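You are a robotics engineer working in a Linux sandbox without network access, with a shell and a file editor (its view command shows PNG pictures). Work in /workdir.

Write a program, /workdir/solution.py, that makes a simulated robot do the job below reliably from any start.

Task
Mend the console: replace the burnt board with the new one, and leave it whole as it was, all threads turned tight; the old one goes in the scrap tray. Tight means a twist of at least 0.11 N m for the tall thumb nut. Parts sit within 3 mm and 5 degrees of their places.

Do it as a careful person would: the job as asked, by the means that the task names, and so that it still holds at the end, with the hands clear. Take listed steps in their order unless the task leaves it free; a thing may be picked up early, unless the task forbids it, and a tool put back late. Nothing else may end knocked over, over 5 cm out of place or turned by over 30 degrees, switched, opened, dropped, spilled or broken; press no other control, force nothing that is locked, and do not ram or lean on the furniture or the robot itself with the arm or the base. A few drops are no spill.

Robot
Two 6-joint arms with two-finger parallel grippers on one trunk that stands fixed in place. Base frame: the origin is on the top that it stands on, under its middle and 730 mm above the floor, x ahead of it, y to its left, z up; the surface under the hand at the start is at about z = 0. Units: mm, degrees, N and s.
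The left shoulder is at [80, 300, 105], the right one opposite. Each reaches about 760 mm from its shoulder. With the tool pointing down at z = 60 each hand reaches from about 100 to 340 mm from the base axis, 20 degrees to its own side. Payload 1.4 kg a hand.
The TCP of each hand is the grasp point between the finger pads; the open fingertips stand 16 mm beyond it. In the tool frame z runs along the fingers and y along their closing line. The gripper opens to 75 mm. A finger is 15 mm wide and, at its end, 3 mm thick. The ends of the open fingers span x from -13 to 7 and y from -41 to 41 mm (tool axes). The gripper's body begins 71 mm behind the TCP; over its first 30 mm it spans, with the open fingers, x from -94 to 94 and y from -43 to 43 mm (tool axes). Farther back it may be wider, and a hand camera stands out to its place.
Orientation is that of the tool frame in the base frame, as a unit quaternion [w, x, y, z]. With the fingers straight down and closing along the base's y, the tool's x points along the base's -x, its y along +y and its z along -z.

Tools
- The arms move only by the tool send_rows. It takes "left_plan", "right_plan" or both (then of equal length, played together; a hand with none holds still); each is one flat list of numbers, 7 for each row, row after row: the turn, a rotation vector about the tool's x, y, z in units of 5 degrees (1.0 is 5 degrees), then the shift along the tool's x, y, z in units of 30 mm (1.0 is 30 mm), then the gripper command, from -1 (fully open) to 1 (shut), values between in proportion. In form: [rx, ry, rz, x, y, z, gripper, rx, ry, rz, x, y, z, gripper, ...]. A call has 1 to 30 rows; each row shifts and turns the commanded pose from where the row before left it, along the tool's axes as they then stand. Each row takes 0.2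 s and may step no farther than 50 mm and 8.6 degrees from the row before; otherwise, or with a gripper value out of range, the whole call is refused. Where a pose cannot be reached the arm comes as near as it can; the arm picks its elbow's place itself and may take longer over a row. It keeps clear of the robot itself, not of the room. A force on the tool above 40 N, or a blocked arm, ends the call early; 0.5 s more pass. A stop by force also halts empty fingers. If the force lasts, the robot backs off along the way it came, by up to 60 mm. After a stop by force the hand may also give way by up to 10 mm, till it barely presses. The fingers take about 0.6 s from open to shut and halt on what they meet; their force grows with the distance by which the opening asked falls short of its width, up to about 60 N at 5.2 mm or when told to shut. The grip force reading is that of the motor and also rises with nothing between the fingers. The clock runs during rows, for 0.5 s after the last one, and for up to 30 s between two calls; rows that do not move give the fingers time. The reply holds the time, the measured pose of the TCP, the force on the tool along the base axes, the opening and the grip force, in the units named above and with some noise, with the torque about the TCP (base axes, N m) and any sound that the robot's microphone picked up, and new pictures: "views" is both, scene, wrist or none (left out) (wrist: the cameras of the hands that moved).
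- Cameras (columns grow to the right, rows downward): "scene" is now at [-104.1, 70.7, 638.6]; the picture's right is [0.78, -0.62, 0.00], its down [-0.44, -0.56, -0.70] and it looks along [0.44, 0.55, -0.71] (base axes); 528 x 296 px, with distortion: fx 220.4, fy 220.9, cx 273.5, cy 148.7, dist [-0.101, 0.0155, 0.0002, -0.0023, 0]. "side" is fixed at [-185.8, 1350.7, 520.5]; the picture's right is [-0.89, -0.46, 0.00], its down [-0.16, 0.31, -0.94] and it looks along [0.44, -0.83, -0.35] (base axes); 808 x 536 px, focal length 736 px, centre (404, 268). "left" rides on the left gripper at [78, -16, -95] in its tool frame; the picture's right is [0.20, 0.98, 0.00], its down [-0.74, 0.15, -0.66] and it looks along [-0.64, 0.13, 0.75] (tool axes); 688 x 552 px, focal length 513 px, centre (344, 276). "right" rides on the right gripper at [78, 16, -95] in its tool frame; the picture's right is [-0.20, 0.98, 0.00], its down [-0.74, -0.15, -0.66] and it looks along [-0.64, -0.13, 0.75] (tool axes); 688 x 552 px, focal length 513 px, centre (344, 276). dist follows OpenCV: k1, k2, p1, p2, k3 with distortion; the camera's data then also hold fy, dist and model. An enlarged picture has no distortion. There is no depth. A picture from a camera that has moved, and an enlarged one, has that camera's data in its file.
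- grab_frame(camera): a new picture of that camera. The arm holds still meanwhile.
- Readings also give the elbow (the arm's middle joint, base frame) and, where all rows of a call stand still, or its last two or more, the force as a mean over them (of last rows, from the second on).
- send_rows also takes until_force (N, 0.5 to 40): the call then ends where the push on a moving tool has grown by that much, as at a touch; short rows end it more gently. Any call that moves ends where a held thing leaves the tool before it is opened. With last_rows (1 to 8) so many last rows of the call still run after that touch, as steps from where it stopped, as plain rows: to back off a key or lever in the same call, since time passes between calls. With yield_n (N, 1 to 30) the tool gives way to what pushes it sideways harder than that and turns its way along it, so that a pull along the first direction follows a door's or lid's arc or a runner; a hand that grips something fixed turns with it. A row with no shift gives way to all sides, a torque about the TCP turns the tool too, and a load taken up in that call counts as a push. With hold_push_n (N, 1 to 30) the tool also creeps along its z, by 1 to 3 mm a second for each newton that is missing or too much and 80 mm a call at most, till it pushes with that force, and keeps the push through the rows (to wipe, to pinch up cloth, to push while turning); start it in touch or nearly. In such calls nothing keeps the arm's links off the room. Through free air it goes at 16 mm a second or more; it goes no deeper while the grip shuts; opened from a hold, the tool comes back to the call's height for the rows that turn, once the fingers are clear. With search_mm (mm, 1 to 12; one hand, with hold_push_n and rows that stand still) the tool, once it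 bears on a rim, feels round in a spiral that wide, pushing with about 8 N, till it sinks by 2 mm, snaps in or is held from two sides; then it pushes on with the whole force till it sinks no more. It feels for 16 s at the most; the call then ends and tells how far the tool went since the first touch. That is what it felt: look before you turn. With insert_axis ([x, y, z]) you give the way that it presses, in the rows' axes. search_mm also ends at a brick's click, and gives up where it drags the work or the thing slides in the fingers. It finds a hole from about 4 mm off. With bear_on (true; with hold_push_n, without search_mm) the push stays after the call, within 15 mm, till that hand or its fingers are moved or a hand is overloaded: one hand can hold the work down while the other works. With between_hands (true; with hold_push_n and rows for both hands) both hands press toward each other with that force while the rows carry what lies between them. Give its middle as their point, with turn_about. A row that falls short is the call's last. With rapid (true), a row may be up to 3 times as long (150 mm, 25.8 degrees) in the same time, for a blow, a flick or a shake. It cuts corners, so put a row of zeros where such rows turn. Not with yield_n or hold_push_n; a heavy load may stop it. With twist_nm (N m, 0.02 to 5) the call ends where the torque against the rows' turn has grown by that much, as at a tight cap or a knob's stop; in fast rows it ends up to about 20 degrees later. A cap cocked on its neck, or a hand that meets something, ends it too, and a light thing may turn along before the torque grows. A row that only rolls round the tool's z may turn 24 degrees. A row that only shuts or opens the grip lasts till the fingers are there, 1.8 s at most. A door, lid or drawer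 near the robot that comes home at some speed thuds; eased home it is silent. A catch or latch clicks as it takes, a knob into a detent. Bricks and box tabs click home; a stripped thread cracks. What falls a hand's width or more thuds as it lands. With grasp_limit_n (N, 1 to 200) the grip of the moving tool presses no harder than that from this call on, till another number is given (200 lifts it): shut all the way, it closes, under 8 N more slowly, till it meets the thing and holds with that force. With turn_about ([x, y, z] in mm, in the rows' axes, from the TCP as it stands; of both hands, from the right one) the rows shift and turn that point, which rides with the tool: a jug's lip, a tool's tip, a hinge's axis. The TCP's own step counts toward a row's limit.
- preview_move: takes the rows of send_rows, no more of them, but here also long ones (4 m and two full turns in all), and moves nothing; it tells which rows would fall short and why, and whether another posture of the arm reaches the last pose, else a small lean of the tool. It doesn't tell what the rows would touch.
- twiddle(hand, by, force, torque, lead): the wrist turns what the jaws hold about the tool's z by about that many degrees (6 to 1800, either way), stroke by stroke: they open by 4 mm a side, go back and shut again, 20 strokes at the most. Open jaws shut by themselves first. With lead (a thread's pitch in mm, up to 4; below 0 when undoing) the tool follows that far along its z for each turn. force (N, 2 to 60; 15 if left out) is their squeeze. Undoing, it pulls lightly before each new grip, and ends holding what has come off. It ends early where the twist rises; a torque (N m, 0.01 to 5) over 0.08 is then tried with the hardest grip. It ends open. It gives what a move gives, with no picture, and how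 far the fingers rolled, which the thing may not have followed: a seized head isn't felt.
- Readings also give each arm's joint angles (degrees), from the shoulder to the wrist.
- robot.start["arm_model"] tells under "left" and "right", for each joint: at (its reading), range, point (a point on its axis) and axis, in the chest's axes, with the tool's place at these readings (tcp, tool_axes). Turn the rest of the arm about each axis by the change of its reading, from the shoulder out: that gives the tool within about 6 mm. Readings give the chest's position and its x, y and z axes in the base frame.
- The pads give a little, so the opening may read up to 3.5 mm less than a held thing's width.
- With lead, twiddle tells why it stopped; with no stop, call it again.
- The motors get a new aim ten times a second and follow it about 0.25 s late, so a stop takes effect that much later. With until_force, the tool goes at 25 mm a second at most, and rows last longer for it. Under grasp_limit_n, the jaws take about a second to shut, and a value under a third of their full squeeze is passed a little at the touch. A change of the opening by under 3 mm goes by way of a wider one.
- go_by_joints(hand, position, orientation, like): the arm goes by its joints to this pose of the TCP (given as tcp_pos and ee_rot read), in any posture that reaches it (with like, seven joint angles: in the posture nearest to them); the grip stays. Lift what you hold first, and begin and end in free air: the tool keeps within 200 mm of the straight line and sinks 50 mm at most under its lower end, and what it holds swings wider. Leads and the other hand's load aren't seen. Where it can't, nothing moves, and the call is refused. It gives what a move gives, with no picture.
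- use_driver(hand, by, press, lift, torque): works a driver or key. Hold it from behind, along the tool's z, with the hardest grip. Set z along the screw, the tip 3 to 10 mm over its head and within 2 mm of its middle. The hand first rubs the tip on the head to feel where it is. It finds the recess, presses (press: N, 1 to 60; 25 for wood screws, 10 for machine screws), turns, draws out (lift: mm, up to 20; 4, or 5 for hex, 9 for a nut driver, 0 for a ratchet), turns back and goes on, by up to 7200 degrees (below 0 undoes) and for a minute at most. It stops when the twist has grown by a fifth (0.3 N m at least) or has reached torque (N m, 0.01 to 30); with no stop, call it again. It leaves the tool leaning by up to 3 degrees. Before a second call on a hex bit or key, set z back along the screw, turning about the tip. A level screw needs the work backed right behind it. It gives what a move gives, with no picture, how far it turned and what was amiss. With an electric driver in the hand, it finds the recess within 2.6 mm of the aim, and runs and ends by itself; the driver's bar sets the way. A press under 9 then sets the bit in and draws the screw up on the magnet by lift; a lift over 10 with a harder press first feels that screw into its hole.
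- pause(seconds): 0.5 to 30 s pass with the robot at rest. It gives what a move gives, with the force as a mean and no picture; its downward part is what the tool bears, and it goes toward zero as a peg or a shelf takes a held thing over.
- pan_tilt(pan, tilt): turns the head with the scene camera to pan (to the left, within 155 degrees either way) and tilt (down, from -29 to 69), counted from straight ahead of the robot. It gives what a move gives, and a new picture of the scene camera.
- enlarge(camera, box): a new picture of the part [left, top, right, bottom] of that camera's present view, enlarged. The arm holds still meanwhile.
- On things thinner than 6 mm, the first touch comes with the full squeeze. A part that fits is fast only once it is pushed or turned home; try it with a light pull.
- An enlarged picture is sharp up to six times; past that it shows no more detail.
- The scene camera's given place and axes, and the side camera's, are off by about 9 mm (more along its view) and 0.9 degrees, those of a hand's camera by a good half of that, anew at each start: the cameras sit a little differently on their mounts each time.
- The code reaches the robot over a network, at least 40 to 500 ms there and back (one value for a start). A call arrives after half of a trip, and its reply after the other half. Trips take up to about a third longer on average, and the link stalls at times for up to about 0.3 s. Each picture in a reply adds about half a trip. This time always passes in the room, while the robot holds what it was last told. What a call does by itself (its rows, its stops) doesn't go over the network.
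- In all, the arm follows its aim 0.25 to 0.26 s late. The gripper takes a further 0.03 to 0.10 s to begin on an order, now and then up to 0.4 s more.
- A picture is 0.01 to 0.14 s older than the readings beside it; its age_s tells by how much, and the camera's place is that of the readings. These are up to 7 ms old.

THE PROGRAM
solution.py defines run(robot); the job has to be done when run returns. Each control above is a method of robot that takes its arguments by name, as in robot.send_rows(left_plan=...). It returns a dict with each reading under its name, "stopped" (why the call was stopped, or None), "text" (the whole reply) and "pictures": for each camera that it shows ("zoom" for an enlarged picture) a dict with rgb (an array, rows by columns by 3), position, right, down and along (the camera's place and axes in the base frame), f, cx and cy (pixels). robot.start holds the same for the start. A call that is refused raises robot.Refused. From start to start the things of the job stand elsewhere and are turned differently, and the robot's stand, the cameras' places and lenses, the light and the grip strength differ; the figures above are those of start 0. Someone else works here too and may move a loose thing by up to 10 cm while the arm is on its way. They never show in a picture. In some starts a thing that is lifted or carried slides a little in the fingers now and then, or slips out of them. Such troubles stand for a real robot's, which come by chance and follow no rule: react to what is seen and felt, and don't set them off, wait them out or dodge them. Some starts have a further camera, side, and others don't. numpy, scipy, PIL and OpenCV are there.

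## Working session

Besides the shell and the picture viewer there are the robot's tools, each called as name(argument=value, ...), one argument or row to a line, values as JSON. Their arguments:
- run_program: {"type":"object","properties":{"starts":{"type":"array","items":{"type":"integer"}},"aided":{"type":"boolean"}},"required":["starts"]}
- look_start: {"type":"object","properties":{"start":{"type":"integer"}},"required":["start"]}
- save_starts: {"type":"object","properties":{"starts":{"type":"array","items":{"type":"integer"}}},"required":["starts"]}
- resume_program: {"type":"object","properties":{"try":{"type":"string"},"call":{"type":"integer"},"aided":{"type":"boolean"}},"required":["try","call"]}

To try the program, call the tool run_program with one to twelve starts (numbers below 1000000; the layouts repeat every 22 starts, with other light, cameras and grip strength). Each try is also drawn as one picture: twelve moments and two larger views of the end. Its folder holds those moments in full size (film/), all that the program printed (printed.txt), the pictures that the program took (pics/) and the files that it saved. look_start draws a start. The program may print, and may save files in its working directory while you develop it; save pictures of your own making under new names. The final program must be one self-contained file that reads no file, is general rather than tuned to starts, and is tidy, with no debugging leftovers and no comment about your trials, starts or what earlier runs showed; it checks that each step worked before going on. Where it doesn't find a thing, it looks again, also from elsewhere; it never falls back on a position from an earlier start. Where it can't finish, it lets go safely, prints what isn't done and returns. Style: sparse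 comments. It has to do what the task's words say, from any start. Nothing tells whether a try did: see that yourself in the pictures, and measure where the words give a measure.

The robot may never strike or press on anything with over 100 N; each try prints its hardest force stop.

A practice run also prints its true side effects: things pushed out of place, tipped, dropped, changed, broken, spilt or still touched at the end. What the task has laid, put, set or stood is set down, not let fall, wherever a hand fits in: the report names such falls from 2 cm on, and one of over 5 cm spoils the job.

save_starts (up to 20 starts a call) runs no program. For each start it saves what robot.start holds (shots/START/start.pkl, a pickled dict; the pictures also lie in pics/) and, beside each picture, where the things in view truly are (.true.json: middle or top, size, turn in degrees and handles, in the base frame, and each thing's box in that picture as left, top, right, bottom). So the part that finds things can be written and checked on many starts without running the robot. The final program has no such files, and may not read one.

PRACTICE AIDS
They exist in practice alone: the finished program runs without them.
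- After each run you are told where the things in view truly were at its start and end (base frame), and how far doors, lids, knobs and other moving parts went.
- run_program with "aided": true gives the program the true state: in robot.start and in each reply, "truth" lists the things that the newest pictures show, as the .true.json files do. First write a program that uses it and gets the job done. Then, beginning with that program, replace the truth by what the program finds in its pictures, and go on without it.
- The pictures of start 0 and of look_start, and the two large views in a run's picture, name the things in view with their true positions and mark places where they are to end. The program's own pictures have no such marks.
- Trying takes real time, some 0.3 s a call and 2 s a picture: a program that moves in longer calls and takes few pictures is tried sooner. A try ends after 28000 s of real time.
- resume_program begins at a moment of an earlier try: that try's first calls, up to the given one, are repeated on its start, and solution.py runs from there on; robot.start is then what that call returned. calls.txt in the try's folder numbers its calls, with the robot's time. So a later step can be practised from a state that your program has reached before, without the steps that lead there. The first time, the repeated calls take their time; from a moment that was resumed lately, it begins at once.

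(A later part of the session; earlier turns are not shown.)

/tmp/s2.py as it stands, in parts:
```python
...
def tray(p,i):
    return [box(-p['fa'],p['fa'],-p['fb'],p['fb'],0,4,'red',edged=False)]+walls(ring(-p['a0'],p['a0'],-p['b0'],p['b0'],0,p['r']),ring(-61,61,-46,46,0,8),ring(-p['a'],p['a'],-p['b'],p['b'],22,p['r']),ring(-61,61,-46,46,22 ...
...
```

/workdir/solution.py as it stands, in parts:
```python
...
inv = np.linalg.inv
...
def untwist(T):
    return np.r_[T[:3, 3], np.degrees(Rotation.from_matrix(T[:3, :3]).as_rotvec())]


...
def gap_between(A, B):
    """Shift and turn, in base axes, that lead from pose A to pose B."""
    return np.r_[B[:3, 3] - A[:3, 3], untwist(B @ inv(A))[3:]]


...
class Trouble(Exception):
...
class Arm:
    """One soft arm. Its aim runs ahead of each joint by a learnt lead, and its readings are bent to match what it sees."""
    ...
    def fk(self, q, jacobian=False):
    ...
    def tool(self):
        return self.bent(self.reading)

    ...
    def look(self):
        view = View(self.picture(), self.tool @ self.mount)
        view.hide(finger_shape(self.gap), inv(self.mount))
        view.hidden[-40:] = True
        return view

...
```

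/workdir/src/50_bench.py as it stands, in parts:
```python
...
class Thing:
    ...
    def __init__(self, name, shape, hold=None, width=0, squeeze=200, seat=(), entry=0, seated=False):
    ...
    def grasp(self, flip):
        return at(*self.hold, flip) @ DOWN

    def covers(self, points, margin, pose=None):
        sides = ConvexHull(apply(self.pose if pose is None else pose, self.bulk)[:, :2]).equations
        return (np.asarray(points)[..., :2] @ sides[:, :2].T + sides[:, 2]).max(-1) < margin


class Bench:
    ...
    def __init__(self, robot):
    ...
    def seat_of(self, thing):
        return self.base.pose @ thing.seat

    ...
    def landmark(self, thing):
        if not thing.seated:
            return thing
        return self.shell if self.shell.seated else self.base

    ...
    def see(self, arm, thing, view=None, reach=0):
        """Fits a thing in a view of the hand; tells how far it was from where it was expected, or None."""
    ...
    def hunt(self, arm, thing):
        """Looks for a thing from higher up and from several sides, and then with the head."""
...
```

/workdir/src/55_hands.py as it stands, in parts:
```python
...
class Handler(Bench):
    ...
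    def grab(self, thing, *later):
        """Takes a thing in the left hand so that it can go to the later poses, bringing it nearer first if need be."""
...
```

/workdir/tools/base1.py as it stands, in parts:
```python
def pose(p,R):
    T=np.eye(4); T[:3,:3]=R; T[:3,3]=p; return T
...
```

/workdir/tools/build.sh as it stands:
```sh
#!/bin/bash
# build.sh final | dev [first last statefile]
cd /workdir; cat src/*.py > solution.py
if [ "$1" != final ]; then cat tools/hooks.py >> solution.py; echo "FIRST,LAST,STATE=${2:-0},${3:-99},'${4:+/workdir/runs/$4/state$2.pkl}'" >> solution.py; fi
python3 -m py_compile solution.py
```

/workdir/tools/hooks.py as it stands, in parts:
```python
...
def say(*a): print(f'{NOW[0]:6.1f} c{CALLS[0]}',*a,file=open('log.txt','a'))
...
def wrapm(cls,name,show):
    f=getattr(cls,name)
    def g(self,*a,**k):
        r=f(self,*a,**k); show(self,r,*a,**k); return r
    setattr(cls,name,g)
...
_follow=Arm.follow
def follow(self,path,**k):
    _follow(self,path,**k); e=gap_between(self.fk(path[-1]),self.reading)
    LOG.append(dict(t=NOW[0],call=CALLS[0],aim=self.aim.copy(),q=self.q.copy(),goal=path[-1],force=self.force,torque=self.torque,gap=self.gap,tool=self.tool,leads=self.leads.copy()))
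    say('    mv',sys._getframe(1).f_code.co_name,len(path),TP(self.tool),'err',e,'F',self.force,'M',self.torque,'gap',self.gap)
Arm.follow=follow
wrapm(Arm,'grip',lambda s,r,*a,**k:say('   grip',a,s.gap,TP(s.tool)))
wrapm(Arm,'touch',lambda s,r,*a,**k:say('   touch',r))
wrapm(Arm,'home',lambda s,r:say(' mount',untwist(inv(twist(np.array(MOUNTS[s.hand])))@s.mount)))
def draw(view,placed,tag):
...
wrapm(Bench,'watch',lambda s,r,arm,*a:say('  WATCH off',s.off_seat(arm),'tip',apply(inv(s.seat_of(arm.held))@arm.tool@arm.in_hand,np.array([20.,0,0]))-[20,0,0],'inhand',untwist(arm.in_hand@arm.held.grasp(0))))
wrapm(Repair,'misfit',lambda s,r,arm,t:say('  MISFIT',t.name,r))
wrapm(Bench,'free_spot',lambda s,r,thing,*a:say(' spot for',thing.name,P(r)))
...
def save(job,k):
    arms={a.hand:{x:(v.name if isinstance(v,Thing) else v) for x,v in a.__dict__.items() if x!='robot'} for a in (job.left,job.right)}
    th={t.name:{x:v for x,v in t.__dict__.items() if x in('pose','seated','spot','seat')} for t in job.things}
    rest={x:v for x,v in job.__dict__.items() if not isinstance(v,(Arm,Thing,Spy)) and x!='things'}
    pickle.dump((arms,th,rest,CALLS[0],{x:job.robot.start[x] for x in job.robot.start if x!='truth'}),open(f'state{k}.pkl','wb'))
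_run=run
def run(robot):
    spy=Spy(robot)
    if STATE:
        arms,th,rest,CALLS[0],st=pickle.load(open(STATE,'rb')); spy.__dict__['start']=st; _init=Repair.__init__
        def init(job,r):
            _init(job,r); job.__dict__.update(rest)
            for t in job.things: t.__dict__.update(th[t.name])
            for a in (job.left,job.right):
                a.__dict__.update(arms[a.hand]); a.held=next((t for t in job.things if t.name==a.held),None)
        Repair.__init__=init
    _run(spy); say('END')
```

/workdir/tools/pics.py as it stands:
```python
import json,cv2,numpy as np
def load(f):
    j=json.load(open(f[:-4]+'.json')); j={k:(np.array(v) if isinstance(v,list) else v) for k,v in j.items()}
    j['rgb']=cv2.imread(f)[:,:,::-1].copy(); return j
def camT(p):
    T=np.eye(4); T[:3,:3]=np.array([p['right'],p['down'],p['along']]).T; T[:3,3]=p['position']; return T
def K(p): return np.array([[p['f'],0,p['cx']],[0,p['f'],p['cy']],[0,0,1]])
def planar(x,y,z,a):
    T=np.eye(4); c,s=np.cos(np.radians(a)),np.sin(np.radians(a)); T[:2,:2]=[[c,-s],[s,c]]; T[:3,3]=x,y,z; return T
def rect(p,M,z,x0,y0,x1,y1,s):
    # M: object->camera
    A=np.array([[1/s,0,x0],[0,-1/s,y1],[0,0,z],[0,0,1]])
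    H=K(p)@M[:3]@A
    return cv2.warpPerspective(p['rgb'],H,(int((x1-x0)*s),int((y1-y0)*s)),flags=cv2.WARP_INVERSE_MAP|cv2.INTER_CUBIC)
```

```bash
cd /workdir && cat src/50_bench.py src/55_hands.py
```

```text
# The work place

MAT_TOP = 6.0
CELLS = np.arange(-60, 561, 5.0), np.arange(-340, 801, 5.0)
HAND_SPREAD = np.array([3, 0.6, 3, 1, 6, 1])


def on_bench(place):
    return 0 < place[0] < 540 and -300 < place[1] < 740


class Thing:
    """hold: where the TCP goes; width, squeeze: of the grip; seat: its place in the base; entry: how far above that it meets its guides."""

    def __init__(self, name, shape, hold=None, width=0, squeeze=200, seat=(), entry=0, seated=False):
        self.name, self.shape, self.hold, self.width, self.squeeze = name, shape, hold, width, squeeze
        self.seat, self.entry, self.seated = at(*seat), entry, seated
        self.pose = self.spot = None
        self.lost = self.askew = False
        self.flips = (0, 180) if shape.period > 1 else (0,)
        low, high = shape.corners.min(0), shape.corners.max(0)
        self.bulk = lattice(*(np.linspace(a, b, int((b - a) / 25) + 2) for a, b in zip(low, high)))
        self.radius, self.height = norm(shape.corners[:, :2], axis=1).max(), high[2]

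    def grasp(self, flip):
        return at(*self.hold, flip) @ DOWN

    def covers(self, points, margin, pose=None):
        sides = ConvexHull(apply(self.pose if pose is None else pose, self.bulk)[:, :2]).equations
        return (np.asarray(points)[..., :2] @ sides[:, :2].T + sides[:, 2]).max(-1) < margin


class Bench:
    """Knows where the things are, and finds them again."""

    def __init__(self, robot):
        self.robot, self.head = robot, np.array(robot.start['pictures']['scene']['position'])
        self.left, self.right = Arm(robot, 'left'), Arm(robot, 'right')
        self.base = Thing('console', base_shape(), seated=True)
        self.shell = Thing('top shell', shell_shape(), (0, 24, 40), 31.5, 200, (0, 0, 24), 4.8, True)
        self.cartridge = Thing('cartridge', cartridge_shape(), (0, 0, 68), 13.5, 40, (0, 24, 12), 46, True)
        self.nut = Thing('thumb nut', nut_shape(), (0, 0, 29.5), 18.2, 30, (-18, -28, 15.6), 7, True)
        self.old = Thing('burnt board', board_shape(True), (-16, -4, 23), 19.5, 40, (-38, -28, 14), 8.6, True)
        self.new = Thing('new board', board_shape(False), (-16, -4, 23), 19.5, 40, (-38, -28, 14), 8.6)
        self.tray = Thing('scrap tray', tray_shape())
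        self.things = [self.base, self.shell, self.cartridge, self.nut, self.old, self.new, self.tray]
        self.head_error = np.eye(4)
        self.grounds = {name: np.zeros([len(c) for c in CELLS], bool) for name in ('mat', 'wood')}

    def others(self, thing):
        return [other for other in self.things if other is not thing and other.pose is not None]

    def move(self, thing, pose):
        thing.pose = pose
        for part in self.things:
            if thing.seated and part.seated:
                part.pose = pose @ inv(thing.seat) @ part.seat

    def seat_of(self, thing):
        return self.base.pose @ thing.seat

    def placed(self, view, thing, pose=None):
        """The thing, and what is joined to it, as seen from a camera."""
        pose = inv(view.pose) @ (thing.pose if pose is None else pose)
        inside = (self.nut, self.old, self.new) if self.shell.seated else ()
        mates = [t for t in self.things if thing.seated and t.seated and t is not thing and t not in inside]
        return [(thing.shape, pose)] + [(t.shape, pose @ inv(thing.seat) @ t.seat) for t in mates]

    def landmark(self, thing):
        if not thing.seated:
            return thing
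        return self.shell if self.shell.seated else self.base

    def headroom(self, points, thing, margin):
        """How far each set of points is above the mat and above all things near it but one."""
        floor = np.full(points.shape[:-1], MAT_TOP)
        for other in self.others(thing):
            floor = np.maximum(floor, other.covers(points, margin) * apply(other.pose, other.bulk)[:, 2].max())
        return (points[..., 2] - floor).min(-1)

    def travel(self, arm, goal):
        """Swings across to a pose: high if the hand is empty, and with a load no higher than it has to."""
        if norm(gap_between(arm.tool, goal)[[0, 1, 5]]) < 25:
            return arm.go(goal, step=12)
        end, step, outline = arm.posture(goal), 16 if arm.held else 28, arm.outline()
        length = norm(np.diff([arm.fk(q)[:2, 3] for q in np.linspace(arm.q, end, 9)], axis=0), axis=1).sum()
        count = int(max(length / step, abs(end[5] - end[0] - arm.q[5] + arm.q[0]) / 6)) + 2
        way = np.array([arm.bent(arm.fk(q)) for q in np.linspace(arm.q, end, count)])
        heights = way[:, 2, 3] - self.headroom(np.array([apply(T, outline) for T in way]), arm.held, 18)
        heights += 14 + (0.1 * arm.held.radius if arm.held else 6)
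        heights[2:-2] = np.maximum(heights[2:-2], 0 if arm.held else 115)
        apart = abs(np.arange(count) - np.arange(count)[:, None])
        heights = (heights - np.maximum(apart - 1, 0) * step).max(1)
        way[:, 2, 3] = np.max([heights, way[0, 2, 3] - apart[0] * step, way[-1, 2, 3] - apart[-1] * step], 0)
        arm.go(*way, goal, step=1.5 * step)

    def rest(self, arm):
        if arm.mount is not None:
            self.travel(arm, arm.around(280, 60 if arm is self.left else 0, 155))

    def glance(self, x, y, share=0.48):
        """An enlarged view of the scene camera round a point, which also tells where the bench is bare."""
        dx, dy, dz = np.array([x, y, 0]) - self.head
        pan, tilt = np.degrees(np.arctan2(dy, dx)), min(np.degrees(np.arctan2(-dz, np.hypot(dx, dy))), 68)
        whole = self.robot.pan_tilt(pan=float(pan), tilt=float(tilt))['pictures']['scene']
        self.head, size = np.array(whole['position']), np.array(whole['rgb'].shape[1::-1])
        box = np.r_[size * (1 - share) / 2, size * (1 + share) / 2].astype(int).tolist()
        picture = self.robot.enlarge(camera='scene', box=box)['pictures']['zoom']
        view = View(picture, self.head_error @ camera_pose(picture))
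        number, shown = view.place(view.project(apply(inv(view.pose), lattice(*CELLS, [3.0]))))
        for name, seen in self.grounds.items():
            seen |= (shown & (view.blurred(name, 3).ravel()[number] > 0.5)).reshape(seen.shape)
        return view

    def spot_in(self, view, thing):
        """The likeliest pose of a thing in a view of the scene camera, and its score."""
        z, yaw = MAT_TOP + thing.seated * thing.seat[2, 3], 0 if thing.pose is None else yaw_of(thing.pose)
        placed, best = self.placed(view, thing, at(*view.on_level(view.centre[None], z)[0], yaw)), (None, 0)
        for start in sweep(view, placed, min(400, 2.3e5 / view.f), 5):
            pose, score = fit_colours(view, along_with(placed, start), np.array([8, 8, 0.1, 0.1, 0.1, 8]))
            pose = level(view.pose @ pose)
            if score > best[1] and self.vacant(pose[:3, 3], thing):
                best = pose, score
        return best

    def vacant(self, place, thing):
        apart = [other for other in self.others(thing) if not (other.seated and thing.seated)]
        return on_bench(place) and (thing.seated or not any(other.covers(place, 0) for other in apart if other.height > 20))

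    def patches(self, view, thing):
        """Places on the bench that have the colours of a small thing."""
        width = int(thing.radius * view.f / 750)
        strength = sum(view.blurred(NAMES[colour], width) for colour in {s.colour for s in thing.shape.solids[:2]})
        peaks = np.argwhere((strength > 0.15) & (strength == cv2.dilate(strength, np.ones((4 * width,) * 2))))
        peaks = peaks[np.argsort(-strength[tuple(peaks.T)])]
        return [place for place in view.on_level(peaks[:, ::-1], MAT_TOP + thing.height / 2) if self.vacant(place, thing)][:3]

    def search(self, things, points):
        """Looks from the head, with the left arm swung to one side or another, until each thing is seen well."""
        best = {thing: (None, 0.5) for thing in things}

        def weigh(view, thing):
            best[thing] = max(best[thing], self.spot_in(view, thing), key=lambda found: found[1])

        self.rest(self.right)
        for radius, bearing in ((350, 105), (370, -10), (230, 60), (350, -70)):
            self.travel(self.left, self.left.around(radius, bearing, 135))
            for view in [self.glance(*point) for point in points]:
                for thing in things:
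                    if thing.radius > 50:
                        weigh(view, thing)
                        continue
                    for place in self.patches(view, thing):
                        if best[thing][1] < 0.67:
                            weigh(self.glance(*place[:2], 0.17), thing)
            if all(score > 0.67 for _, score in best.values()):
                break
        for thing, (pose, _) in best.items():
            if pose is None:
                raise Trouble(f'the {thing.name} is nowhere to be seen')
            self.move(thing, pose)

    def see(self, arm, thing, view=None, reach=0):
        """Fits a thing in a view of the hand; tells how far it was from where it was expected, or None."""
        view = view or arm.look()
        if arm.held:
            view.hide(arm.held.shape, inv(arm.mount) @ arm.in_hand)
        tilt = 0.2 if thing is self.nut else 5 if thing.askew else arm.bend_doubt
        if thing is self.tray:
            view.hide(self.cartridge.shape, inv(view.pose) @ self.cartridge.pose, 12)
            pose, share = locate_tray(view, thing.pose), 0
        else:
            pose, share = locate(view, self.placed(view, thing), np.array([8, 8, 4, tilt, tilt, 5]), reach)
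        if pose is None or (tilt_of(view.pose @ pose) > 3 + 3 * tilt and not thing.askew):
            return None
        if share > 0.7 and tilt == arm.bend_doubt:
            arm.level_by(view.pose @ pose)
            arm.bend_doubt = 0.8
        before, pose = thing.pose, arm.tool @ arm.mount @ pose
        self.move(thing, pose if thing.askew else level(pose))
        return norm(gap_between(before, thing.pose)[[0, 1, 5]])

    def see_held(self, arm, view):
        thing = arm.held
        grasp = thing.grasp(180 * (arm.in_hand[1, 1] < 0))
        flat = inv(grasp @ twist(untwist(inv(arm.in_hand @ grasp)) * [1, 0, 1, 0, 1, 0]))
        pose, _ = locate(view, [(thing.shape, inv(arm.mount) @ flat)], HAND_SPREAD)
        if pose is not None:
            arm.in_hand = arm.mount @ pose

    def lookout(self, arm, thing, roll):
        radius, bearing = arm.polar(arm.around(*arm.polar(thing.pose), 0, roll) @ at(30))
        return arm.around(np.clip(radius, 180, 350), np.clip(bearing, -110, 110), 135, roll)

    def hunt(self, arm, thing):
        """Looks for a thing from higher up and from several sides, and then with the head."""
        arm.opening = 0 if arm.held else 75
        for tries in range(3):
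            if tries:
                self.search([thing], [thing.pose[:2, 3]])
                if arm is self.right:
                    self.rest(self.left)
            for roll in (0, 80, -80):
                self.travel(arm, self.lookout(arm, thing, roll))
                if self.see(arm, thing, reach=150) is not None:
                    return
        raise Trouble(f'the hand does not find the {thing.name}')

    def sighted(self, arm, thing, pose):
        """Goes to a pose; tells whether the thing shows where it was expected, and if not, finds it."""
        mark = self.landmark(thing)
        self.travel(arm, pose)
        moved = self.see(arm, mark, reach=120)
        if moved is None:
            self.hunt(arm, mark)
        return moved is not None and moved < 12

    def find(self, arm, thing, pose):
        """Brings the hand to pose(), which depends on where the thing is."""
        if not any(self.sighted(arm, thing, pose()) for _ in range(5)):
            raise Trouble(f'the hand does not get near the {thing.name}')

    def misfit(self, arm, thing):
        """How far a part is off its seat, measured against the console in one picture; None if it doesn't show there."""
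        view, seated = arm.look(), thing.seated
        thing.seated = thing is not self.shell
        self.see(arm, self.landmark(self.base), view)
        thing.seated, view.pose = True, arm.tool @ arm.mount
        tilt = 0.3 if thing is self.nut else 3
        pose, _ = locate(view, self.placed(view, thing, self.seat_of(thing)), np.array([3, 3, 3, tilt, tilt, 3]))
        thing.seated = seated
        return None if pose is None else untwist(inv(self.seat_of(thing)) @ view.pose @ pose)

    def free_spot(self, thing, near, suits):
        """A bare place with room round it, for which suits(pose) holds; small things stay on the mat."""
        cells = lattice(*CELLS, [0.0])
        _, labels, stats, _ = cv2.connectedComponentsWithStats(cv2.erode(np.uint8(self.grounds['mat']), np.ones((3, 3))))
        mat = np.zeros(labels.shape, np.uint8)
        cv2.fillConvexPoly(mat, cv2.convexHull(np.argwhere(labels == 1 + stats[1:, 4].argmax())[:, ::-1]), 1)
        bare = cv2.morphologyEx(mat | self.grounds['wood'], cv2.MORPH_CLOSE, np.ones((7, 7))) if thing is self.shell else mat.copy()
        for other in self.others(thing):
            for pose in (other.pose, other.spot):
                if pose is not None:
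                    margin = 25 if self.cartridge in (thing, other) else 15 if other is self.new else 5
                    bare[other.covers(cells, margin, pose).reshape(bare.shape)] = 0
        room = 5 * distance_transform_edt(np.pad(bare, 1))[1:-1, 1:-1]
        spots, options = cells[(cells % 15 == 0).all(1) & (room.ravel() > 0)], []
        for yaw in yaw_of(near) + np.arange(0, 360, 20):
            index = ((spots[:, None] + apply(at(yaw=yaw), thing.bulk[thing.bulk[:, 2] == 0]) - cells[0]) / 5).round().astype(int)
            index = tuple(index[..., k].clip(0, room.shape[k] - 1) for k in (0, 1))
            margin = room[index].min(1)
            score = np.minimum(margin, 35) - 0.1 * norm(spots[:, :2] - near[:2, 3], axis=1) - 8 * (mat[index].min(1) == 0)
            score -= 0.03 * abs(wrap(yaw - yaw_of(near)))
            options += [(s, (*p[:2], MAT_TOP, yaw)) for s, p, m in zip(score, spots, margin) if m > 12]
        for _, spot in sorted(options, reverse=True):
            if self.left.polar(at(*spot))[0] > 200 and suits(at(*spot)):
                return at(*spot)
        raise Trouble(f'there is no room for the {thing.name}')


# Handling

class Handler(Bench):
    """Picks things up, sets them down and fits them into the console."""

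    def flips(self, arm, thing, *poses):
        """The ways round in which the hand can hold a thing at all these poses, the easiest first."""
        flips = [flip for flip in thing.flips if all(arm.reaches(pose @ thing.grasp(flip)) for pose in poses)]
        return sorted(flips, key=lambda flip: max(abs(arm.roll(pose @ thing.grasp(flip))) for pose in poses))

    def clasp(self, arm, thing, flip):
        """Shuts the fingers, which centres the thing between them; tells whether they hold it."""
        before = inv(thing.pose @ thing.grasp(flip)) @ arm.tool
        arm.grip(0, thing.squeeze)
        if abs(arm.gap - thing.width) < 3:
            arm.held, arm.in_hand = thing, inv(thing.grasp(flip) @ twist(untwist(before) * [1, 0, 1, 0, 1, 0]))
        else:
            arm.grip(thing.width + 20)
            arm.go(raised(arm.tool, 30), step=8)
        return arm.held is thing

    def take(self, arm, thing, flip):
        """One try at closing the fingers on a thing; it ends early if the thing isn't where it was expected."""
        def grasp(height=0):
            return raised(thing.pose @ thing.grasp(flip), height)

        arm.opening = 75 if thing.height > 30 else 50
        if not self.sighted(arm, thing, grasp(42)):
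            return False
        arm.opening = thing.width + 20
        arm.go(grasp(16), step=8)
        arm.settle(grasp(16), 1.5)
        moved = self.see(arm, self.landmark(thing))
        if moved is None or moved > 6:
            arm.go(raised(arm.tool, 26))
            return False
        arm.go(grasp(), step=4)
        arm.settle(grasp(), 1.2, 3)
        return self.clasp(arm, thing, flip)

    def grab(self, thing, *later):
        """Takes a thing in the left hand so that it can go to the later poses, bringing it nearer first if need be."""
        for _ in range(10):
            flips = self.flips(self.left, thing, thing.pose, *later)
            if not flips:
                self.bring(thing)
            elif self.take(self.left, thing, flips[0]):
                return
        raise Trouble(f'the fingers do not get hold of the {thing.name}')

    def bring(self, thing):
        arm = self.left if self.flips(self.left, thing, thing.pose) else self.right
        flips = self.flips(arm, thing, thing.pose)
        if thing.seated or not flips:
            raise Trouble(f'the {thing.name} is out of reach')
        if arm is self.right:
            self.rest(self.left)
        if arm.mount is None:
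            arm.calibrate()
        if self.take(arm, thing, flips[0]):
            self.lift(arm)
            self.put_aside(arm)
        if arm is self.right and (thing.spot is None or self.flips(self.left, thing, thing.pose)):
            self.rest(arm)

    def lift(self, arm):
        """Draws the held thing straight up, pulling harder step by step if it sticks."""
        thing, start = arm.held, arm.tool
        for pull in (8, 16, 24, 32, 42):
            arm.go(raised(start, pull), step=4, learn=0)
            if arm.tool[2, 3] - start[2, 3] > 5:
                break
        else:
            raise Trouble(f'the {thing.name} does not come loose')
        height = max(12 + thing.seated * thing.entry, arm.tool[2, 3] - start[2, 3])
        thing.seated = thing.askew = False
        arm.go(raised(start, height), step=5)

    def release(self, arm):
        thing = arm.held
        thing.pose = self.seat_of(thing) if thing.seated else level(arm.tool @ arm.in_hand)
        arm.relax()
        arm.held = None
        arm.grip(thing.width + 16)
        arm.go(raised(arm.tool, 34), step=8)

    def set_down(self, arm, pose):
        """Lowers the held thing until it is borne, and lets go; tells whether the place was clear for that."""
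        thing = arm.held
        self.travel(arm, raised(pose @ inv(arm.in_hand), 15 + 0.1 * thing.radius))
        self.see_held(arm, arm.look())
        goal = pose @ inv(arm.in_hand)
        arm.go(raised(goal, 11), step=5)
        above = arm.touch(goal, 18)
        if above is None or above > 10:
            arm.go(raised(goal, 40), step=8)
            return False
        self.release(arm)
        thing.askew = thing is self.shell
        if self.see(arm, thing) is None:
            thing.lost = True
            self.recover(arm, thing)
        return True

    def put_aside(self, arm):
        thing = arm.held
        seats = [] if thing is self.nut else [self.seat_of(thing)]

        def suits(pose):
            return arm.reaches(pose @ inv(arm.in_hand), 45) and all(
                self.flips(self.left, thing, pose @ at(yaw=turn), *seats) for turn in (-12, 12))

        for _ in range(3):
            spot = self.free_spot(thing, arm.tool @ arm.in_hand, suits)
            if self.set_down(arm, spot):
                thing.spot = None
                return
            blocked = Thing('obstacle', thing.shape)
            blocked.pose = spot
            self.things.append(blocked)
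        raise Trouble(f'there is no clear place for the {thing.name}')

    def recover(self, arm, thing):
        """Finds a thing that has fallen, on its seat or anywhere round about."""
        fell = thing.pose
        arm.go(raised(arm.tool, 25), step=8)
        arm.grip(60)
        if norm((fell - self.seat_of(thing))[:2, 3]) < 12:
            self.travel(arm, raised(self.seat_of(thing) @ inv(arm.in_hand), 45))
            off = self.misfit(arm, thing)
            if off is not None and (abs(off) < [3, 3, 6, 4, 4, 5]).all():
                thing.pose, thing.seated, thing.lost = self.seat_of(thing), True, False
                return
        thing.pose, thing.askew = at(*fell[:2, 3], MAT_TOP, yaw_of(fell)), True
        self.hunt(arm, thing)
        thing.lost = False

    def regroup(self):
        """After trouble: sets down what the hands hold and finds what has fallen."""
        for arm in (self.right, self.left):
            if arm.held and arm.held.seated:
                self.release(arm)
            elif arm.held:
                self.put_aside(arm)
            for thing in self.things:
                if thing.lost and (arm is self.left or self.left.polar(thing.pose)[0] > 430) and arm.mount is not None:
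                    self.recover(arm, thing)
        self.rest(self.right)

    def insert(self, home):
        """Lines the held thing up above its seat and feels it in, until home() finds that it has gone right in."""
        arm, thing = self.left, self.left.held
        entry, mark = thing.entry, self.landmark(self.base)

        def goal(height, x=0.0, y=0.0):
            return self.seat_of(thing) @ at(x, y, height) @ inv(arm.in_hand)

        def off():
            return untwist(inv(self.seat_of(thing)) @ arm.tool @ arm.in_hand)

        def watch():
            view = arm.look()
            self.see_held(arm, view)
            if thing is not self.shell:
                self.see(arm, mark, view)

        for tries in range(8):
            if tries % 2 == 0:
                self.find(arm, mark, lambda: goal(64, y=-90) if thing is self.shell else goal(entry + 20))
                self.travel(arm, goal(entry + 14))
                watch()
            for height in (8, 4, 3, 3, 3, 3):
                arm.go(goal(entry + height), step=4)
                watch()
                if height < 5 and norm(off()[:2]) < 0.7 + 0.006 * thing.radius and abs(off()[5]) < 1:
                    break
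            arm.go(goal(entry - 4), step=2, learn=0, rest=2)
            for quarter in range(10):
                if off()[2] < entry - 1.5:
                    break
                ways, radius = np.radians(90 * quarter + np.array([30, 60, 90])), 1.2 + 0.3 * quarter
                arm.go(*[goal(entry - 4, radius * np.cos(way), radius * np.sin(way)) for way in ways], step=2, learn=0)
            if (off()[2] < entry - 1.5 or thing in (self.shell, self.nut)) and home():
                return
            arm.go(raised(arm.tool, entry + 5 - off()[2]), step=4, learn=0)
        raise Trouble(f'the {thing.name} does not go into its place')
```

```bash
cd /workdir && cat src/60_job.py; cat tools/dev.py; cat tools/plan.py; cat tools/lg
```

```text
# The job

SWING = 102
PITCH = 0.7
NUT_FOOT, THREAD = 15.6, 4.2
TWIST = 0.17


class Repair(Handler):
    def survey(self):
        arm, shell, points = self.left, self.shell, [(300, 20), (300, 420)]
        arm.calibrate()
        self.search([shell], points)
        guess = shell.pose
        self.hunt(arm, shell)
        error = (shell.pose - guess)[:2, 3]
        if norm(error) < 50:
            self.head_error = at(*error) @ self.head_error
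        for seen in self.grounds.values():
            seen[:] = False
        self.search([self.new, self.tray], points)
        self.glance(120, 120)
        shell.spot = self.free_spot(shell, shell.pose, lambda pose: self.flips(arm, shell, raised(pose, 20), shell.pose))

    def set_aside(self, thing):
        self.grab(thing)
        self.lift(self.left)
        self.put_aside(self.left)

    def face_nut(self, roll, height=None):
        """Takes the nut to sit at this height on its stud, and turned so that the hand holds it at this roll."""
        nut = self.nut
        x, y, z = nut.seat[:3, 3]
        yaw = self.left.polar(self.seat_of(nut))[1] + roll - yaw_of(self.base.pose)
        nut.seat = at(x, y, z if height is None else np.clip(height, NUT_FOOT, NUT_FOOT + THREAD), yaw)
        self.move(self.base, self.base.pose)

    def stroke(self, axis, angle, rise=0.0, **options):
        """Turns the tool about the upright axis of a pose."""
        arm, start, count = self.left, inv(axis) @ self.left.tool, int(abs(angle) / 7.5) + 1
        path = [arm.posture(axis @ at(z=share * rise, yaw=share * angle) @ start) for share in np.arange(1, count + 1) / count]
        return arm.follow(path, learn=0, **options)

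    def regrip(self, roll, turned):
        """Lets go of the nut on its stud, swings back and takes it again."""
        arm, nut = self.left, self.nut
        self.face_nut(roll, nut.seat[2, 3] + PITCH * turned / 360)
        arm.relax()
        arm.held = None
        arm.grip(38)
        arm.go(raised(arm.tool, 8), step=8, learn=0)
        path = arm.line([raised(nut.pose @ nut.grasp(0), 8)], turn=18)
        arm.follow(path + path[-1:], rapid=True, learn=0)
        moved = self.see(arm, self.base)
        if moved is not None and moved < 8:
            self.face_nut(roll)
            arm.go(nut.pose @ nut.grasp(0), step=4)
            arm.settle(nut.pose @ nut.grasp(0), 1.3, 3)
            if self.clasp(arm, nut, 0):
                return
        arm.go(raised(arm.tool, 25), step=8)
        self.grab(nut)

    def nut_comes_off(self):
        arm = self.left
        rise = -arm.push(-7)
        if rise > 2 or arm.force[2] > -4:
            rise -= arm.push(-7)
        return rise > 6

    def unscrew(self):
        arm, nut = self.left, self.nut
        if not nut.seated:
            return self.set_aside(nut)
        self.face_nut(-SWING)
        self.grab(nut)
        for _ in range(30):
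            self.stroke(level(arm.tool @ arm.in_hand), SWING - arm.roll(arm.tool), 2.5)
            if self.nut_comes_off():
                nut.seated = False
                return self.put_aside(arm)
            self.regrip(-SWING, 2 * SWING)
        raise Trouble('the thumb nut does not come off')

    def place_in_tray(self):
        """A pose for the burnt board in the tray, as near its middle as the hand can get."""
        arm, tray = self.left, self.tray
        outward = at(yaw=arm.polar(tray.pose)[1])[:3, 0]
        for shift in (0, 12, 20):
            poses = [at(*tray.pose[:3, 3] + shift * outward + 4 * UP, yaw_of(tray.pose) + turn) for turn in range(0, 360, 30)]
            for pose in sorted(poses, key=lambda pose: abs(arm.roll(pose @ inv(arm.in_hand))) + 200 * abs((inv(tray.pose) @ pose)[0, 1])):
                if tray.covers(apply(pose, self.old.bulk), -9).all() and arm.reaches(pose @ inv(arm.in_hand)):
                    return pose
        raise Trouble('the scrap tray is out of reach')

    def scrap(self):
        arm, old, tray = self.left, self.old, self.tray
        self.hunt(arm, tray)
        self.grab(old)
        self.lift(arm)
        self.find(arm, tray, lambda: raised(self.place_in_tray() @ inv(arm.in_hand), 36))
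        if not self.set_down(arm, self.place_in_tray()) or not tray.covers(old.pose[:3, 3], -15):
            raise Trouble('the burnt board does not lie in the tray')

    def fetch(self, thing):
        self.grab(thing, self.seat_of(thing))
        self.lift(self.left)

    def press(self, depth):
        """Sinks the held thing onto its seat and presses; tells how far above the seat it stays."""
        arm = self.left
        goal = self.seat_of(arm.held) @ inv(arm.in_hand)
        arm.go(raised(goal, -depth), step=2, learn=0, rest=3)
        return arm.tool[2, 3] - goal[2, 3]

    def snaps(self):
        self.left.sound = ''
        for depth in (18, 26):
            if self.press(depth) < 5 and 'snap' in self.left.sound:
                return True
        return False

    def check(self, thing, within):
        """Lets go of a part that has gone in, and sees that it sits right."""
        arm = self.left
        thing.seated = True
        self.release(arm)
        for _ in range(3):
            off = self.misfit(arm, thing)
            if off is not None and (abs(off) < within).all():
                return
            arm.go(raised(arm.tool @ at(12), 8))
        thing.seated, thing.lost = False, True
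        raise Trouble(f'the {thing.name} does not sit right')

    def fit_board(self):
        if not self.new.seated:
            self.fetch(self.new)
            self.insert(lambda: self.press(4) < 2.5)
            self.check(self.new, [2, 2, 2.5, 3, 3, 3])

    def nut_catches(self):
        arm = self.left
        arm.push(3)
        self.stroke(level(arm.tool @ arm.in_hand), -SWING - arm.roll(arm.tool), -4, rest=2, twist_nm=0.1)
        return not self.nut_comes_off()

    def tighten(self, idle):
        """One stroke on the nut; tells whether it has got tight. idle gathers the torque that the wrist reads by itself."""
        arm = self.left
        arm.push(3)
        axis = level(arm.tool @ arm.in_hand)
        stopped = self.stroke(axis, -SWING - arm.roll(arm.tool), -4, rest=2, twist_nm=0.1)
        if not stopped and len(idle) < 7:
            idle.append(arm.torque)
        elif stopped or arm.torque > np.median(idle) + 0.1:
            twists = [0, 0]
            while arm.roll(arm.tool) > -SWING - 5 and len(twists) < 60:
                self.stroke(axis, -5, rest=2)
                twists.append(arm.torque - np.median(idle))
                if np.mean(twists[-3:]) > TWIST:
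                    return True
        return False

    def fasten(self):
        arm, nut = self.left, self.nut
        if nut.seated:
            self.face_nut(SWING)
            self.grab(nut)
        else:
            self.face_nut(SWING, NUT_FOOT)
            self.fetch(nut)
            self.insert(self.nut_catches)
            nut.seated = True
            self.face_nut(SWING, NUT_FOOT + THREAD)
            self.regrip(SWING, -2 * SWING)
        idle = [0.05]
        for _ in range(25):
            if self.tighten(idle):
                self.face_nut(arm.roll(arm.tool), NUT_FOOT)
                return self.check(nut, [2, 2, 1.5, 3, 3, 180])
            self.regrip(SWING, -2 * SWING)
        raise Trouble('the thumb nut does not get tight')

    def snap_in(self, thing):
        self.fetch(thing)
        self.insert(self.snaps)
        self.check(thing, [5, 5, 4, 3, 3, 4] if thing is self.shell else [3, 3, 2.5, 4, 4, 4])

    def steps(self):
        return [
            ('find the parts', self.survey),
            ('take the cartridge out', lambda: self.set_aside(self.cartridge)),
            ('take the top shell off', lambda: self.set_aside(self.shell)),
            ('undo the thumb nut', self.unscrew),
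            ('put the burnt board in the scrap tray', self.scrap),
            ('fit the new board', self.fit_board),
            ('turn the thumb nut tight', self.fasten),
            ('put the top shell on', lambda: self.snap_in(self.shell)),
            ('put the cartridge in', lambda: self.snap_in(self.cartridge)),
            ('take the hands away', lambda: self.rest(self.left)),
        ]

    def attempt(self, step):
        """Does a step, beginning it again after trouble; gives the last trouble if it doesn't succeed."""
        trouble = None
        for _ in range(4):
            try:
                if trouble:
                    self.regroup()
                step()
                return None
            except (Trouble, self.robot.Refused) as error:
                trouble = error
        return trouble

    def give_up(self):
        for arm in (self.right, self.left):
            with suppress(Trouble, self.robot.Refused):
                if arm.held and not arm.held.seated:
                    self.put_aside(arm)
            with suppress(Trouble, self.robot.Refused):
                if arm.held:
                    arm.touch(arm.tool, 150)
                    self.release(arm)
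                self.rest(arm)


def run(robot):
    job = Repair(robot)
    steps = job.steps()
    for number, (_, step) in enumerate(steps):
        trouble = job.attempt(step)
        if trouble:
            job.give_up()
            print(f'Stopped because {trouble}. Not done: {"; ".join(name for name, _ in steps[number:])}.')
            return
import sys,os,pickle,glob,json
sys.path.insert(0,'/workdir/tools')
for f in sorted(glob.glob('/workdir/src/*.py')): exec(compile(open(f).read(),f,'exec'))
from pics import load,rect
np.set_printoptions(precision=2,suppress=True,linewidth=200)
def overlay(view,shape,pose,others=(),g=.7,im=None,s=1):
    if im is None: im=cv2.resize((255*(view.rgb/255.)**g).astype(np.uint8),None,fx=s,fy=s,interpolation=cv2.INTER_CUBIC)
    idx,ac,st=visible_edges(view,[(shape,pose),*others])
    if len(idx):
      px=view.project(apply(pose,shape.points[idx])); o,w=find_edges(view,px,ac,st,3); ok=((abs(o)<1.3)&(w>0)).any(1)
      for p,k in zip(px,ok): cv2.circle(im,tuple(np.round(((p+.5)*s-.5)*8).astype(int).tolist()),8,(0,255,0) if k else (255,0,255),-1,cv2.LINE_AA,3)
    return im
def grid(ims,cols,out='/workdir/view/a.png',w=None):
    if w: ims=[cv2.resize(i,(w,int(i.shape[0]*w/i.shape[1])),interpolation=cv2.INTER_AREA) for i in ims]
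    h=max(i.shape[0] for i in ims); w=max(i.shape[1] for i in ims); W=np.zeros((h*((len(ims)+cols-1)//cols),w*cols,3),np.uint8)
    for k,i in enumerate(ims): W[h*(k//cols):h*(k//cols)+i.shape[0],w*(k%cols):w*(k%cols)+i.shape[1]]=i
    cv2.imwrite(out,W[:,:,::-1])
def fit_params(build,par,free,views,poses,spread,others=None,reaches=(6,4,3,2),psig=3.,extra=None,group=None,backdrop='mat',keep=None,quiet=False,spacing=2.):
    """Joint edge fit of shape parameters and poses. build(par,i)->solids; group[i]=pose index of view i"""
    par=dict(par); p0=dict(par); poses=list(poses); P0=list(poses); n=len(poses); m=len(free)
    if group is None: group=list(range(n))
    if extra is None: extra=[0]*len(views)
    for reach in reaches:
        H=np.zeros((m+6*n,m+6*n)); g=np.zeros(m+6*n); tot=[]; cache={}
        for i,v in enumerate(views):
            if extra[i] not in cache:
                S=Shape(build(par,extra[i]),spacing); dS=[]
                for k in free:
                    so=build(dict(par,**{k:par[k]+.01}),extra[i]); D=[]
                    for a,b in zip(S.solids,so):
                        for (a0,a1),(b0,b1) in zip(a.edges,b.edges):
                            L=norm(a1-a0)
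                            if L>.05:
                                q=max(1,round(L/spacing)); t=(np.arange(q)[:,None]+.5)/q; D.append(((b0-a0)*(1-t)+(b1-a1)*t)/.01)
                    dS.append(np.concatenate(D))
                cache[extra[i]]=S,(np.stack(dS,2) if m else np.zeros((len(S.points),3,0)))
            S,dS=cache[extra[i]]; gi=group[i]; P=poses[gi]
            idx,ac,st=visible_edges(v,[(S,P),*(others(i,P) if others else ())])
            if keep is not None: k=keep(S.points[idx]); idx,ac,st=idx[k],ac[k],st[k]
            if len(idx)<5: tot.append(0); continue
            pts=S.points[idx]; o,w=find_edges(v,v.project(apply(P,pts)),ac,st,reach)
            W=w/(1+(o/(.5*reach))**2)**2; pk=np.arange(len(idx)),W.argmax(1); o=o[pk]; W=W[pk]; tot.append(((abs(o)<1)&(W>0)).mean())
            J=np.einsum('nk,nkj->nj',ac,pixel_jacobian(v,P,pts)); Jp=np.einsum('nj,njk->nk',J[:,:3],dS[idx])
            A=np.c_[Jp,J]; ii=np.r_[:m,m+6*gi:m+6*gi+6]
            H[np.ix_(ii,ii)]+=A.T*W@A; g[ii]+=A.T*W@o
        for gi in range(n):
            ii=np.arange(m+6*gi,m+6*gi+6); k=1/np.square(spread,dtype=float); H[ii,ii]+=k; g[ii]-=k*untwist(inv(P0[gi])@poses[gi])
        H[range(m),range(m)]+=1/psig**2; g[:m]-=np.array([par[k]-p0[k] for k in free])/psig**2
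        x=np.linalg.solve(H,g)
        for j,k in enumerate(free): par[k]+=x[j]
        poses=[P@twist(x[m+6*i:m+6*i+6]) for i,P in enumerate(poses)]
    sd=np.sqrt(np.diag(inv(H)))
    if not quiet: print(', '.join(f'{k}={par[k]:.2f}({sd[j]:.2f})' for j,k in enumerate(free))); print('share',np.array(tot))
    return par,poses
def logs(run):
    """picture file -> log entry (matched by content)"""
    L=pickle.load(open(f'/workdir/runs/{run}/log.pkl','rb')); out={}
    for f in sorted(glob.glob(f'/workdir/runs/{run}/pics/*_left.png')+glob.glob(f'/workdir/runs/{run}/pics/*_right.png')):
        p=load(f); c=f.split('_')[-1][:-4]
        for l in L:
            if c in l.get('pictures',{}) and np.array_equal(l['pictures'][c]['rgb'][:20],p['rgb'][:20]): out[os.path.basename(f)[:-4]]=l
    return out
def mosaic(views,poses,z,x0,y0,x1,y1,s,g=.6,ticks=10,how='median'):
    A=np.array([[1/s,0,x0],[0,-1/s,y1],[0,0,z],[0,0,1]]); st=[]
    for v,M in zip(views,poses):
        H=np.array([[v.f,0,v.centre[0]],[0,v.f,v.centre[1]],[0,0,1]])@M[:3]@A; sz=(int((x1-x0)*s),int((y1-y0)*s))
        im=cv2.warpPerspective(v.rgb,H,sz,flags=cv2.WARP_INVERSE_MAP|cv2.INTER_CUBIC).astype(np.float32)
        m=cv2.warpPerspective((~v.hidden).astype(np.uint8),H,sz,flags=cv2.WARP_INVERSE_MAP|cv2.INTER_NEAREST); im[m==0]=np.nan; st.append(im.astype(np.float16))
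    import warnings; warnings.simplefilter('ignore')
    im=np.concatenate([np.nan_to_num((np.nanmedian if how=='median' else np.nanmean)(np.array([a[r:r+50] for a in st],np.float32),0)) for r in range(0,sz[1],50)]); im=(255*(im/255)**g).astype(np.uint8).copy()
    for x in range(int(np.ceil(x0/ticks)*ticks),int(x1),ticks): u=int((x-x0)*s); cv2.line(im,(u,0),(u,8),(255,255,0)); cv2.putText(im,str(x),(u-8,20),0,.35,(255,255,0))
    for y in range(int(np.ceil(y0/ticks)*ticks),int(y1),ticks): u=int((y1-y)*s); cv2.line(im,(0,u),(8,u),(255,255,0)); cv2.putText(im,str(y),(10,u+4),0,.35,(255,255,0))
    return im
NOM={'left':twist(np.array([78.1,-16.4,-94.5,-34.31,-28.0,74.72])),'right':twist(np.array([78.1,16.4,-94.5,-29.46,-36.24,96.82]))}
MOUNTS={(k//2,['left','right'][k%2]):inv(p) for k,p in enumerate(pickle.load(open('/workdir/view/mounts.pkl','rb'))[1])}
def mask(v,gap,mount):
    m=np.zeros(v.hidden.shape,np.uint8); m[-60:]=1
    for s in finger_shape(gap).solids: cv2.fillConvexPoly(m,cv2.convexHull(v.project(apply(inv(mount),s.corners)).astype(np.int32)),1)
    v.hidden=cv2.dilate(m,np.ones((9,9)))>0; return v
def crop(f,x,y,w,s,g=.6,h=None):
    rgb=load(f)['rgb'] if isinstance(f,str) else f
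    return cv2.resize((255*(rgb[y:y+(h or w),x:x+w]/255.)**g).astype(np.uint8),None,fx=s,fy=s,interpolation=cv2.INTER_CUBIC)
def colours(views,shapes,poses,acc=None):
    acc={} if acc is None else acc
    for v,S,P in zip(views,shapes,poses):
        px=np.stack(np.meshgrid(np.arange(0,v.size[0],3),np.arange(0,v.size[1],3)),-1); d,n,c,it,ow=cast(v.rays(px.reshape(-1,2)),[(S,P)])
        up=n@P[:3,2]; lab=np.where(it<0,-1,c*2+(up<.7)).reshape(px.shape[:2]).astype(np.float32)
        ok=(cv2.erode(lab,np.ones((3,3)))==cv2.dilate(lab,np.ones((3,3))))&(lab>=0)&~v.hidden[::3,::3]
        for l in np.unique(lab[ok]).astype(int): acc.setdefault(NAMES[l//2]+['','|side'][l%2],[]).append(v.rgb[::3,::3][ok&(lab==l)])
    return acc
def report(acc):
    for k,a in sorted(acc.items()):
        a=np.concatenate(a); f=features(a); print(f'{k:14s}',len(a),np.median(a,0),'f',np.median(f,0),'10%',np.percentile(f,10,0),'90%',np.percentile(f,90,0))
SHAPES={'console':base_shape(),'top shell':shell_shape(),'cartridge':cartridge_shape(),'thumb nut':nut_shape(),'burnt board':board_shape(True),'new board':board_shape(False),'scrap tray':tray_shape()}
def case(run,k):
    d=pickle.load(open(f'/workdir/runs/{run}/fit/{k:03d}.pkl','rb')); rgb=cv2.imdecode(d['jpg'],1)
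    v=View(dict(rgb=rgb,f=d['f'],cx=d['centre'][0]+.5,cy=d['centre'][1]+.5),d['pose']); v.hidden=np.unpackbits(d['hidden'])[:rgb.shape[0]*rgb.shape[1]].reshape(rgb.shape[:2])>0
    d['names']=[n for n,p in d['placed']]; d['placed']=[(SHAPES[n],p) for n,p in d['placed']]; return v,d
import json,glob,cv2,numpy as np
def truth(k):
    out={}
    for f in sorted(glob.glob(f'/workdir/shots/{k}/pics/*.true.json')):
        for t in json.load(open(f))['things']:
            if 'centre' in t and t['centre'][2]>-20: out.setdefault(t['name'],t)
    return out
S=.28
def px(p): return (int((800-p[1])*S),int((640-p[0])*S))
def rect(im,c,size,yaw,col,th=1):
    a=np.radians(yaw); R=np.array([[np.cos(a),-np.sin(a)],[np.sin(a),np.cos(a)]])
    P=[np.array(c[:2])+R@(np.array(s)*size[:2]/2) for s in((1,1),(1,-1),(-1,-1),(-1,1))]
    cv2.polylines(im,[np.array([px(p) for p in P])],True,col,th,cv2.LINE_AA)
def plan(k):
    im=np.full((200,330,3),255,np.uint8)
    for n,t in truth(k).items():
        col={'project mat':(60,90,200),'new board':(200,160,0),'scrap tray':(220,0,0)}.get(n,(0,0,0))
        if 'size' in t and len(t['size'])==3: rect(im,t['centre'],np.array(t['size']),t['yaw'],col)
        elif 'corners' in t:
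            for p in t['corners']+t['own_corners']: cv2.circle(im,px(p),2,(255,120,0),-1)
            cv2.putText(im,str(int(t['top_z'])),px(t['centre']),0,.35,(255,120,0))
    for c,r in(((80,300),45),((80,-300),45),((0,0),50)): cv2.circle(im,px(c),int(r*S),(90,90,90),-1)
    cv2.circle(im,px((80,300)),int(400*S),(0,180,0),1); cv2.putText(im,str(k),(3,195),0,.5,(0,0,0)); cv2.rectangle(im,(0,0),(329,199),(0,0,0))
    return im
def sheet(ims,cols=5,out='/workdir/view/a.png'):
    ims=ims+[np.zeros_like(ims[0])]*(-len(ims)%cols)
    cv2.imwrite(out,np.vstack([np.hstack(ims[i:i+cols]) for i in range(0,len(ims),cols)])[:,:,::-1])
if __name__=='__main__':
    sheet([plan(k) for k in range(22)]); print({n for k in range(22) for n in truth(k)})
#!/bin/bash
# lg run [tail-n] [exclude-regex]
grep -v "joints allow.*\]}$" /workdir/runs/$1/log.txt | grep -v "${3:-ZZZ}" | sed 's/  */ /g; s/\[ /[/g' | cut -c1-${W:-150} | tail -${2:-30}
```

```bash
cd /workdir && python3 - <<'E'
import re
p='src/50_bench.py'; s=open(p).read()
s=s.replace("""        view, seated = arm.look(), thing.seated
        thing.seated = thing is not self.shell
        self.see(arm, self.landmark(self.base), view)
        thing.seated, view.pose = True, arm.tool @ arm.mount
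""","""        view, seated, thing.seated = arm.look(), thing.seated, True
        if thing is not self.shell:
            self.see(arm, self.landmark(self.base), view)
            view.pose = arm.tool @ arm.mount
""")
open(p,'w').write(s)
p='src/60_job.py'; s=open(p).read()
s=s.replace("""        self.hunt(arm, tray)
        self.grab(old)
""","""        self.hunt(arm, tray)
        if tray.covers(old.pose[:3, 3], -25):
            return
        self.grab(old)
""")
open(p,'w').write(s)
p='tools/hooks.py'; s=open(p).read()
s=s.replace("""    _follow(self,path,**k); e=gap_between(self.fk(path[-1]),self.reading)""","""    r=_follow(self,path,**k); e=gap_between(self.fk(path[-1]),self.reading)""")
s=s.replace("""'gap',self.gap)
Arm.follow=follow""","""'gap',self.gap)
    return r
Arm.follow=follow""")
s=s.replace("wrapm(Arm,'home',","wrapm(Arm,'calibrate',")
s=re.sub(r"wrapm\(Bench,'watch'.*\n","""wrapm(Bench,'see_held',lambda s,r,arm,*a:say('  HELD off',untwist(inv(s.seat_of(arm.held))@arm.tool@arm.in_hand),'inhand',untwist(inv(arm.in_hand@arm.held.grasp(180*(arm.in_hand[1,1]<0))))))
def _tr(self,*a): Exception.__init__(self,*a); say('TROUBLE',*a,[f.name for f in traceback.extract_stack()[-12:-1] if f.name not in('g','follow','attempt','run')])
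Trouble.__init__=_tr
for _n in('hunt','recover','regroup','bring','give_up','search','put_aside','insert','regrip'):
    def _pre(n=_n):
        f=getattr(Repair,n)
        def g(self,*a,**k):
            say(' >',n,*[getattr(x,'name',getattr(x,'hand','')) for x in a]); return f(self,*a,**k)
        setattr(Repair,n,g)
    _pre()
""",s)
s=s.replace("wrapm(Repair,'misfit'","wrapm(Bench,'misfit'")
s=s.replace("if x in('pose','seated','spot','seat')","if x in('pose','seated','spot','seat','lost','askew')")
s=s.replace("            for t in job.things: t.__dict__.update(th[t.name])","            for t in job.things: t.__dict__.update(th[t.name])")
s=s.replace("""    _run(spy); say('END')""","""    try: _run(spy)
    except Exception: say('CRASH',traceback.format_exc()); raise
    say('END')""")
open(p,'w').write(s)
E
tools/build.sh dev; python3 -m pyflakes solution.py 2>&1 | head; ls runs | tail -5; ls shots
```

```text
python3.13: No module named pyflakes
021_start109
021_start12
021_start20
021_start5
022_start0
0
1
10
11
12
13
14
15
16
17
18
19
2
20
21
3
4
5
6
7
8
9
```

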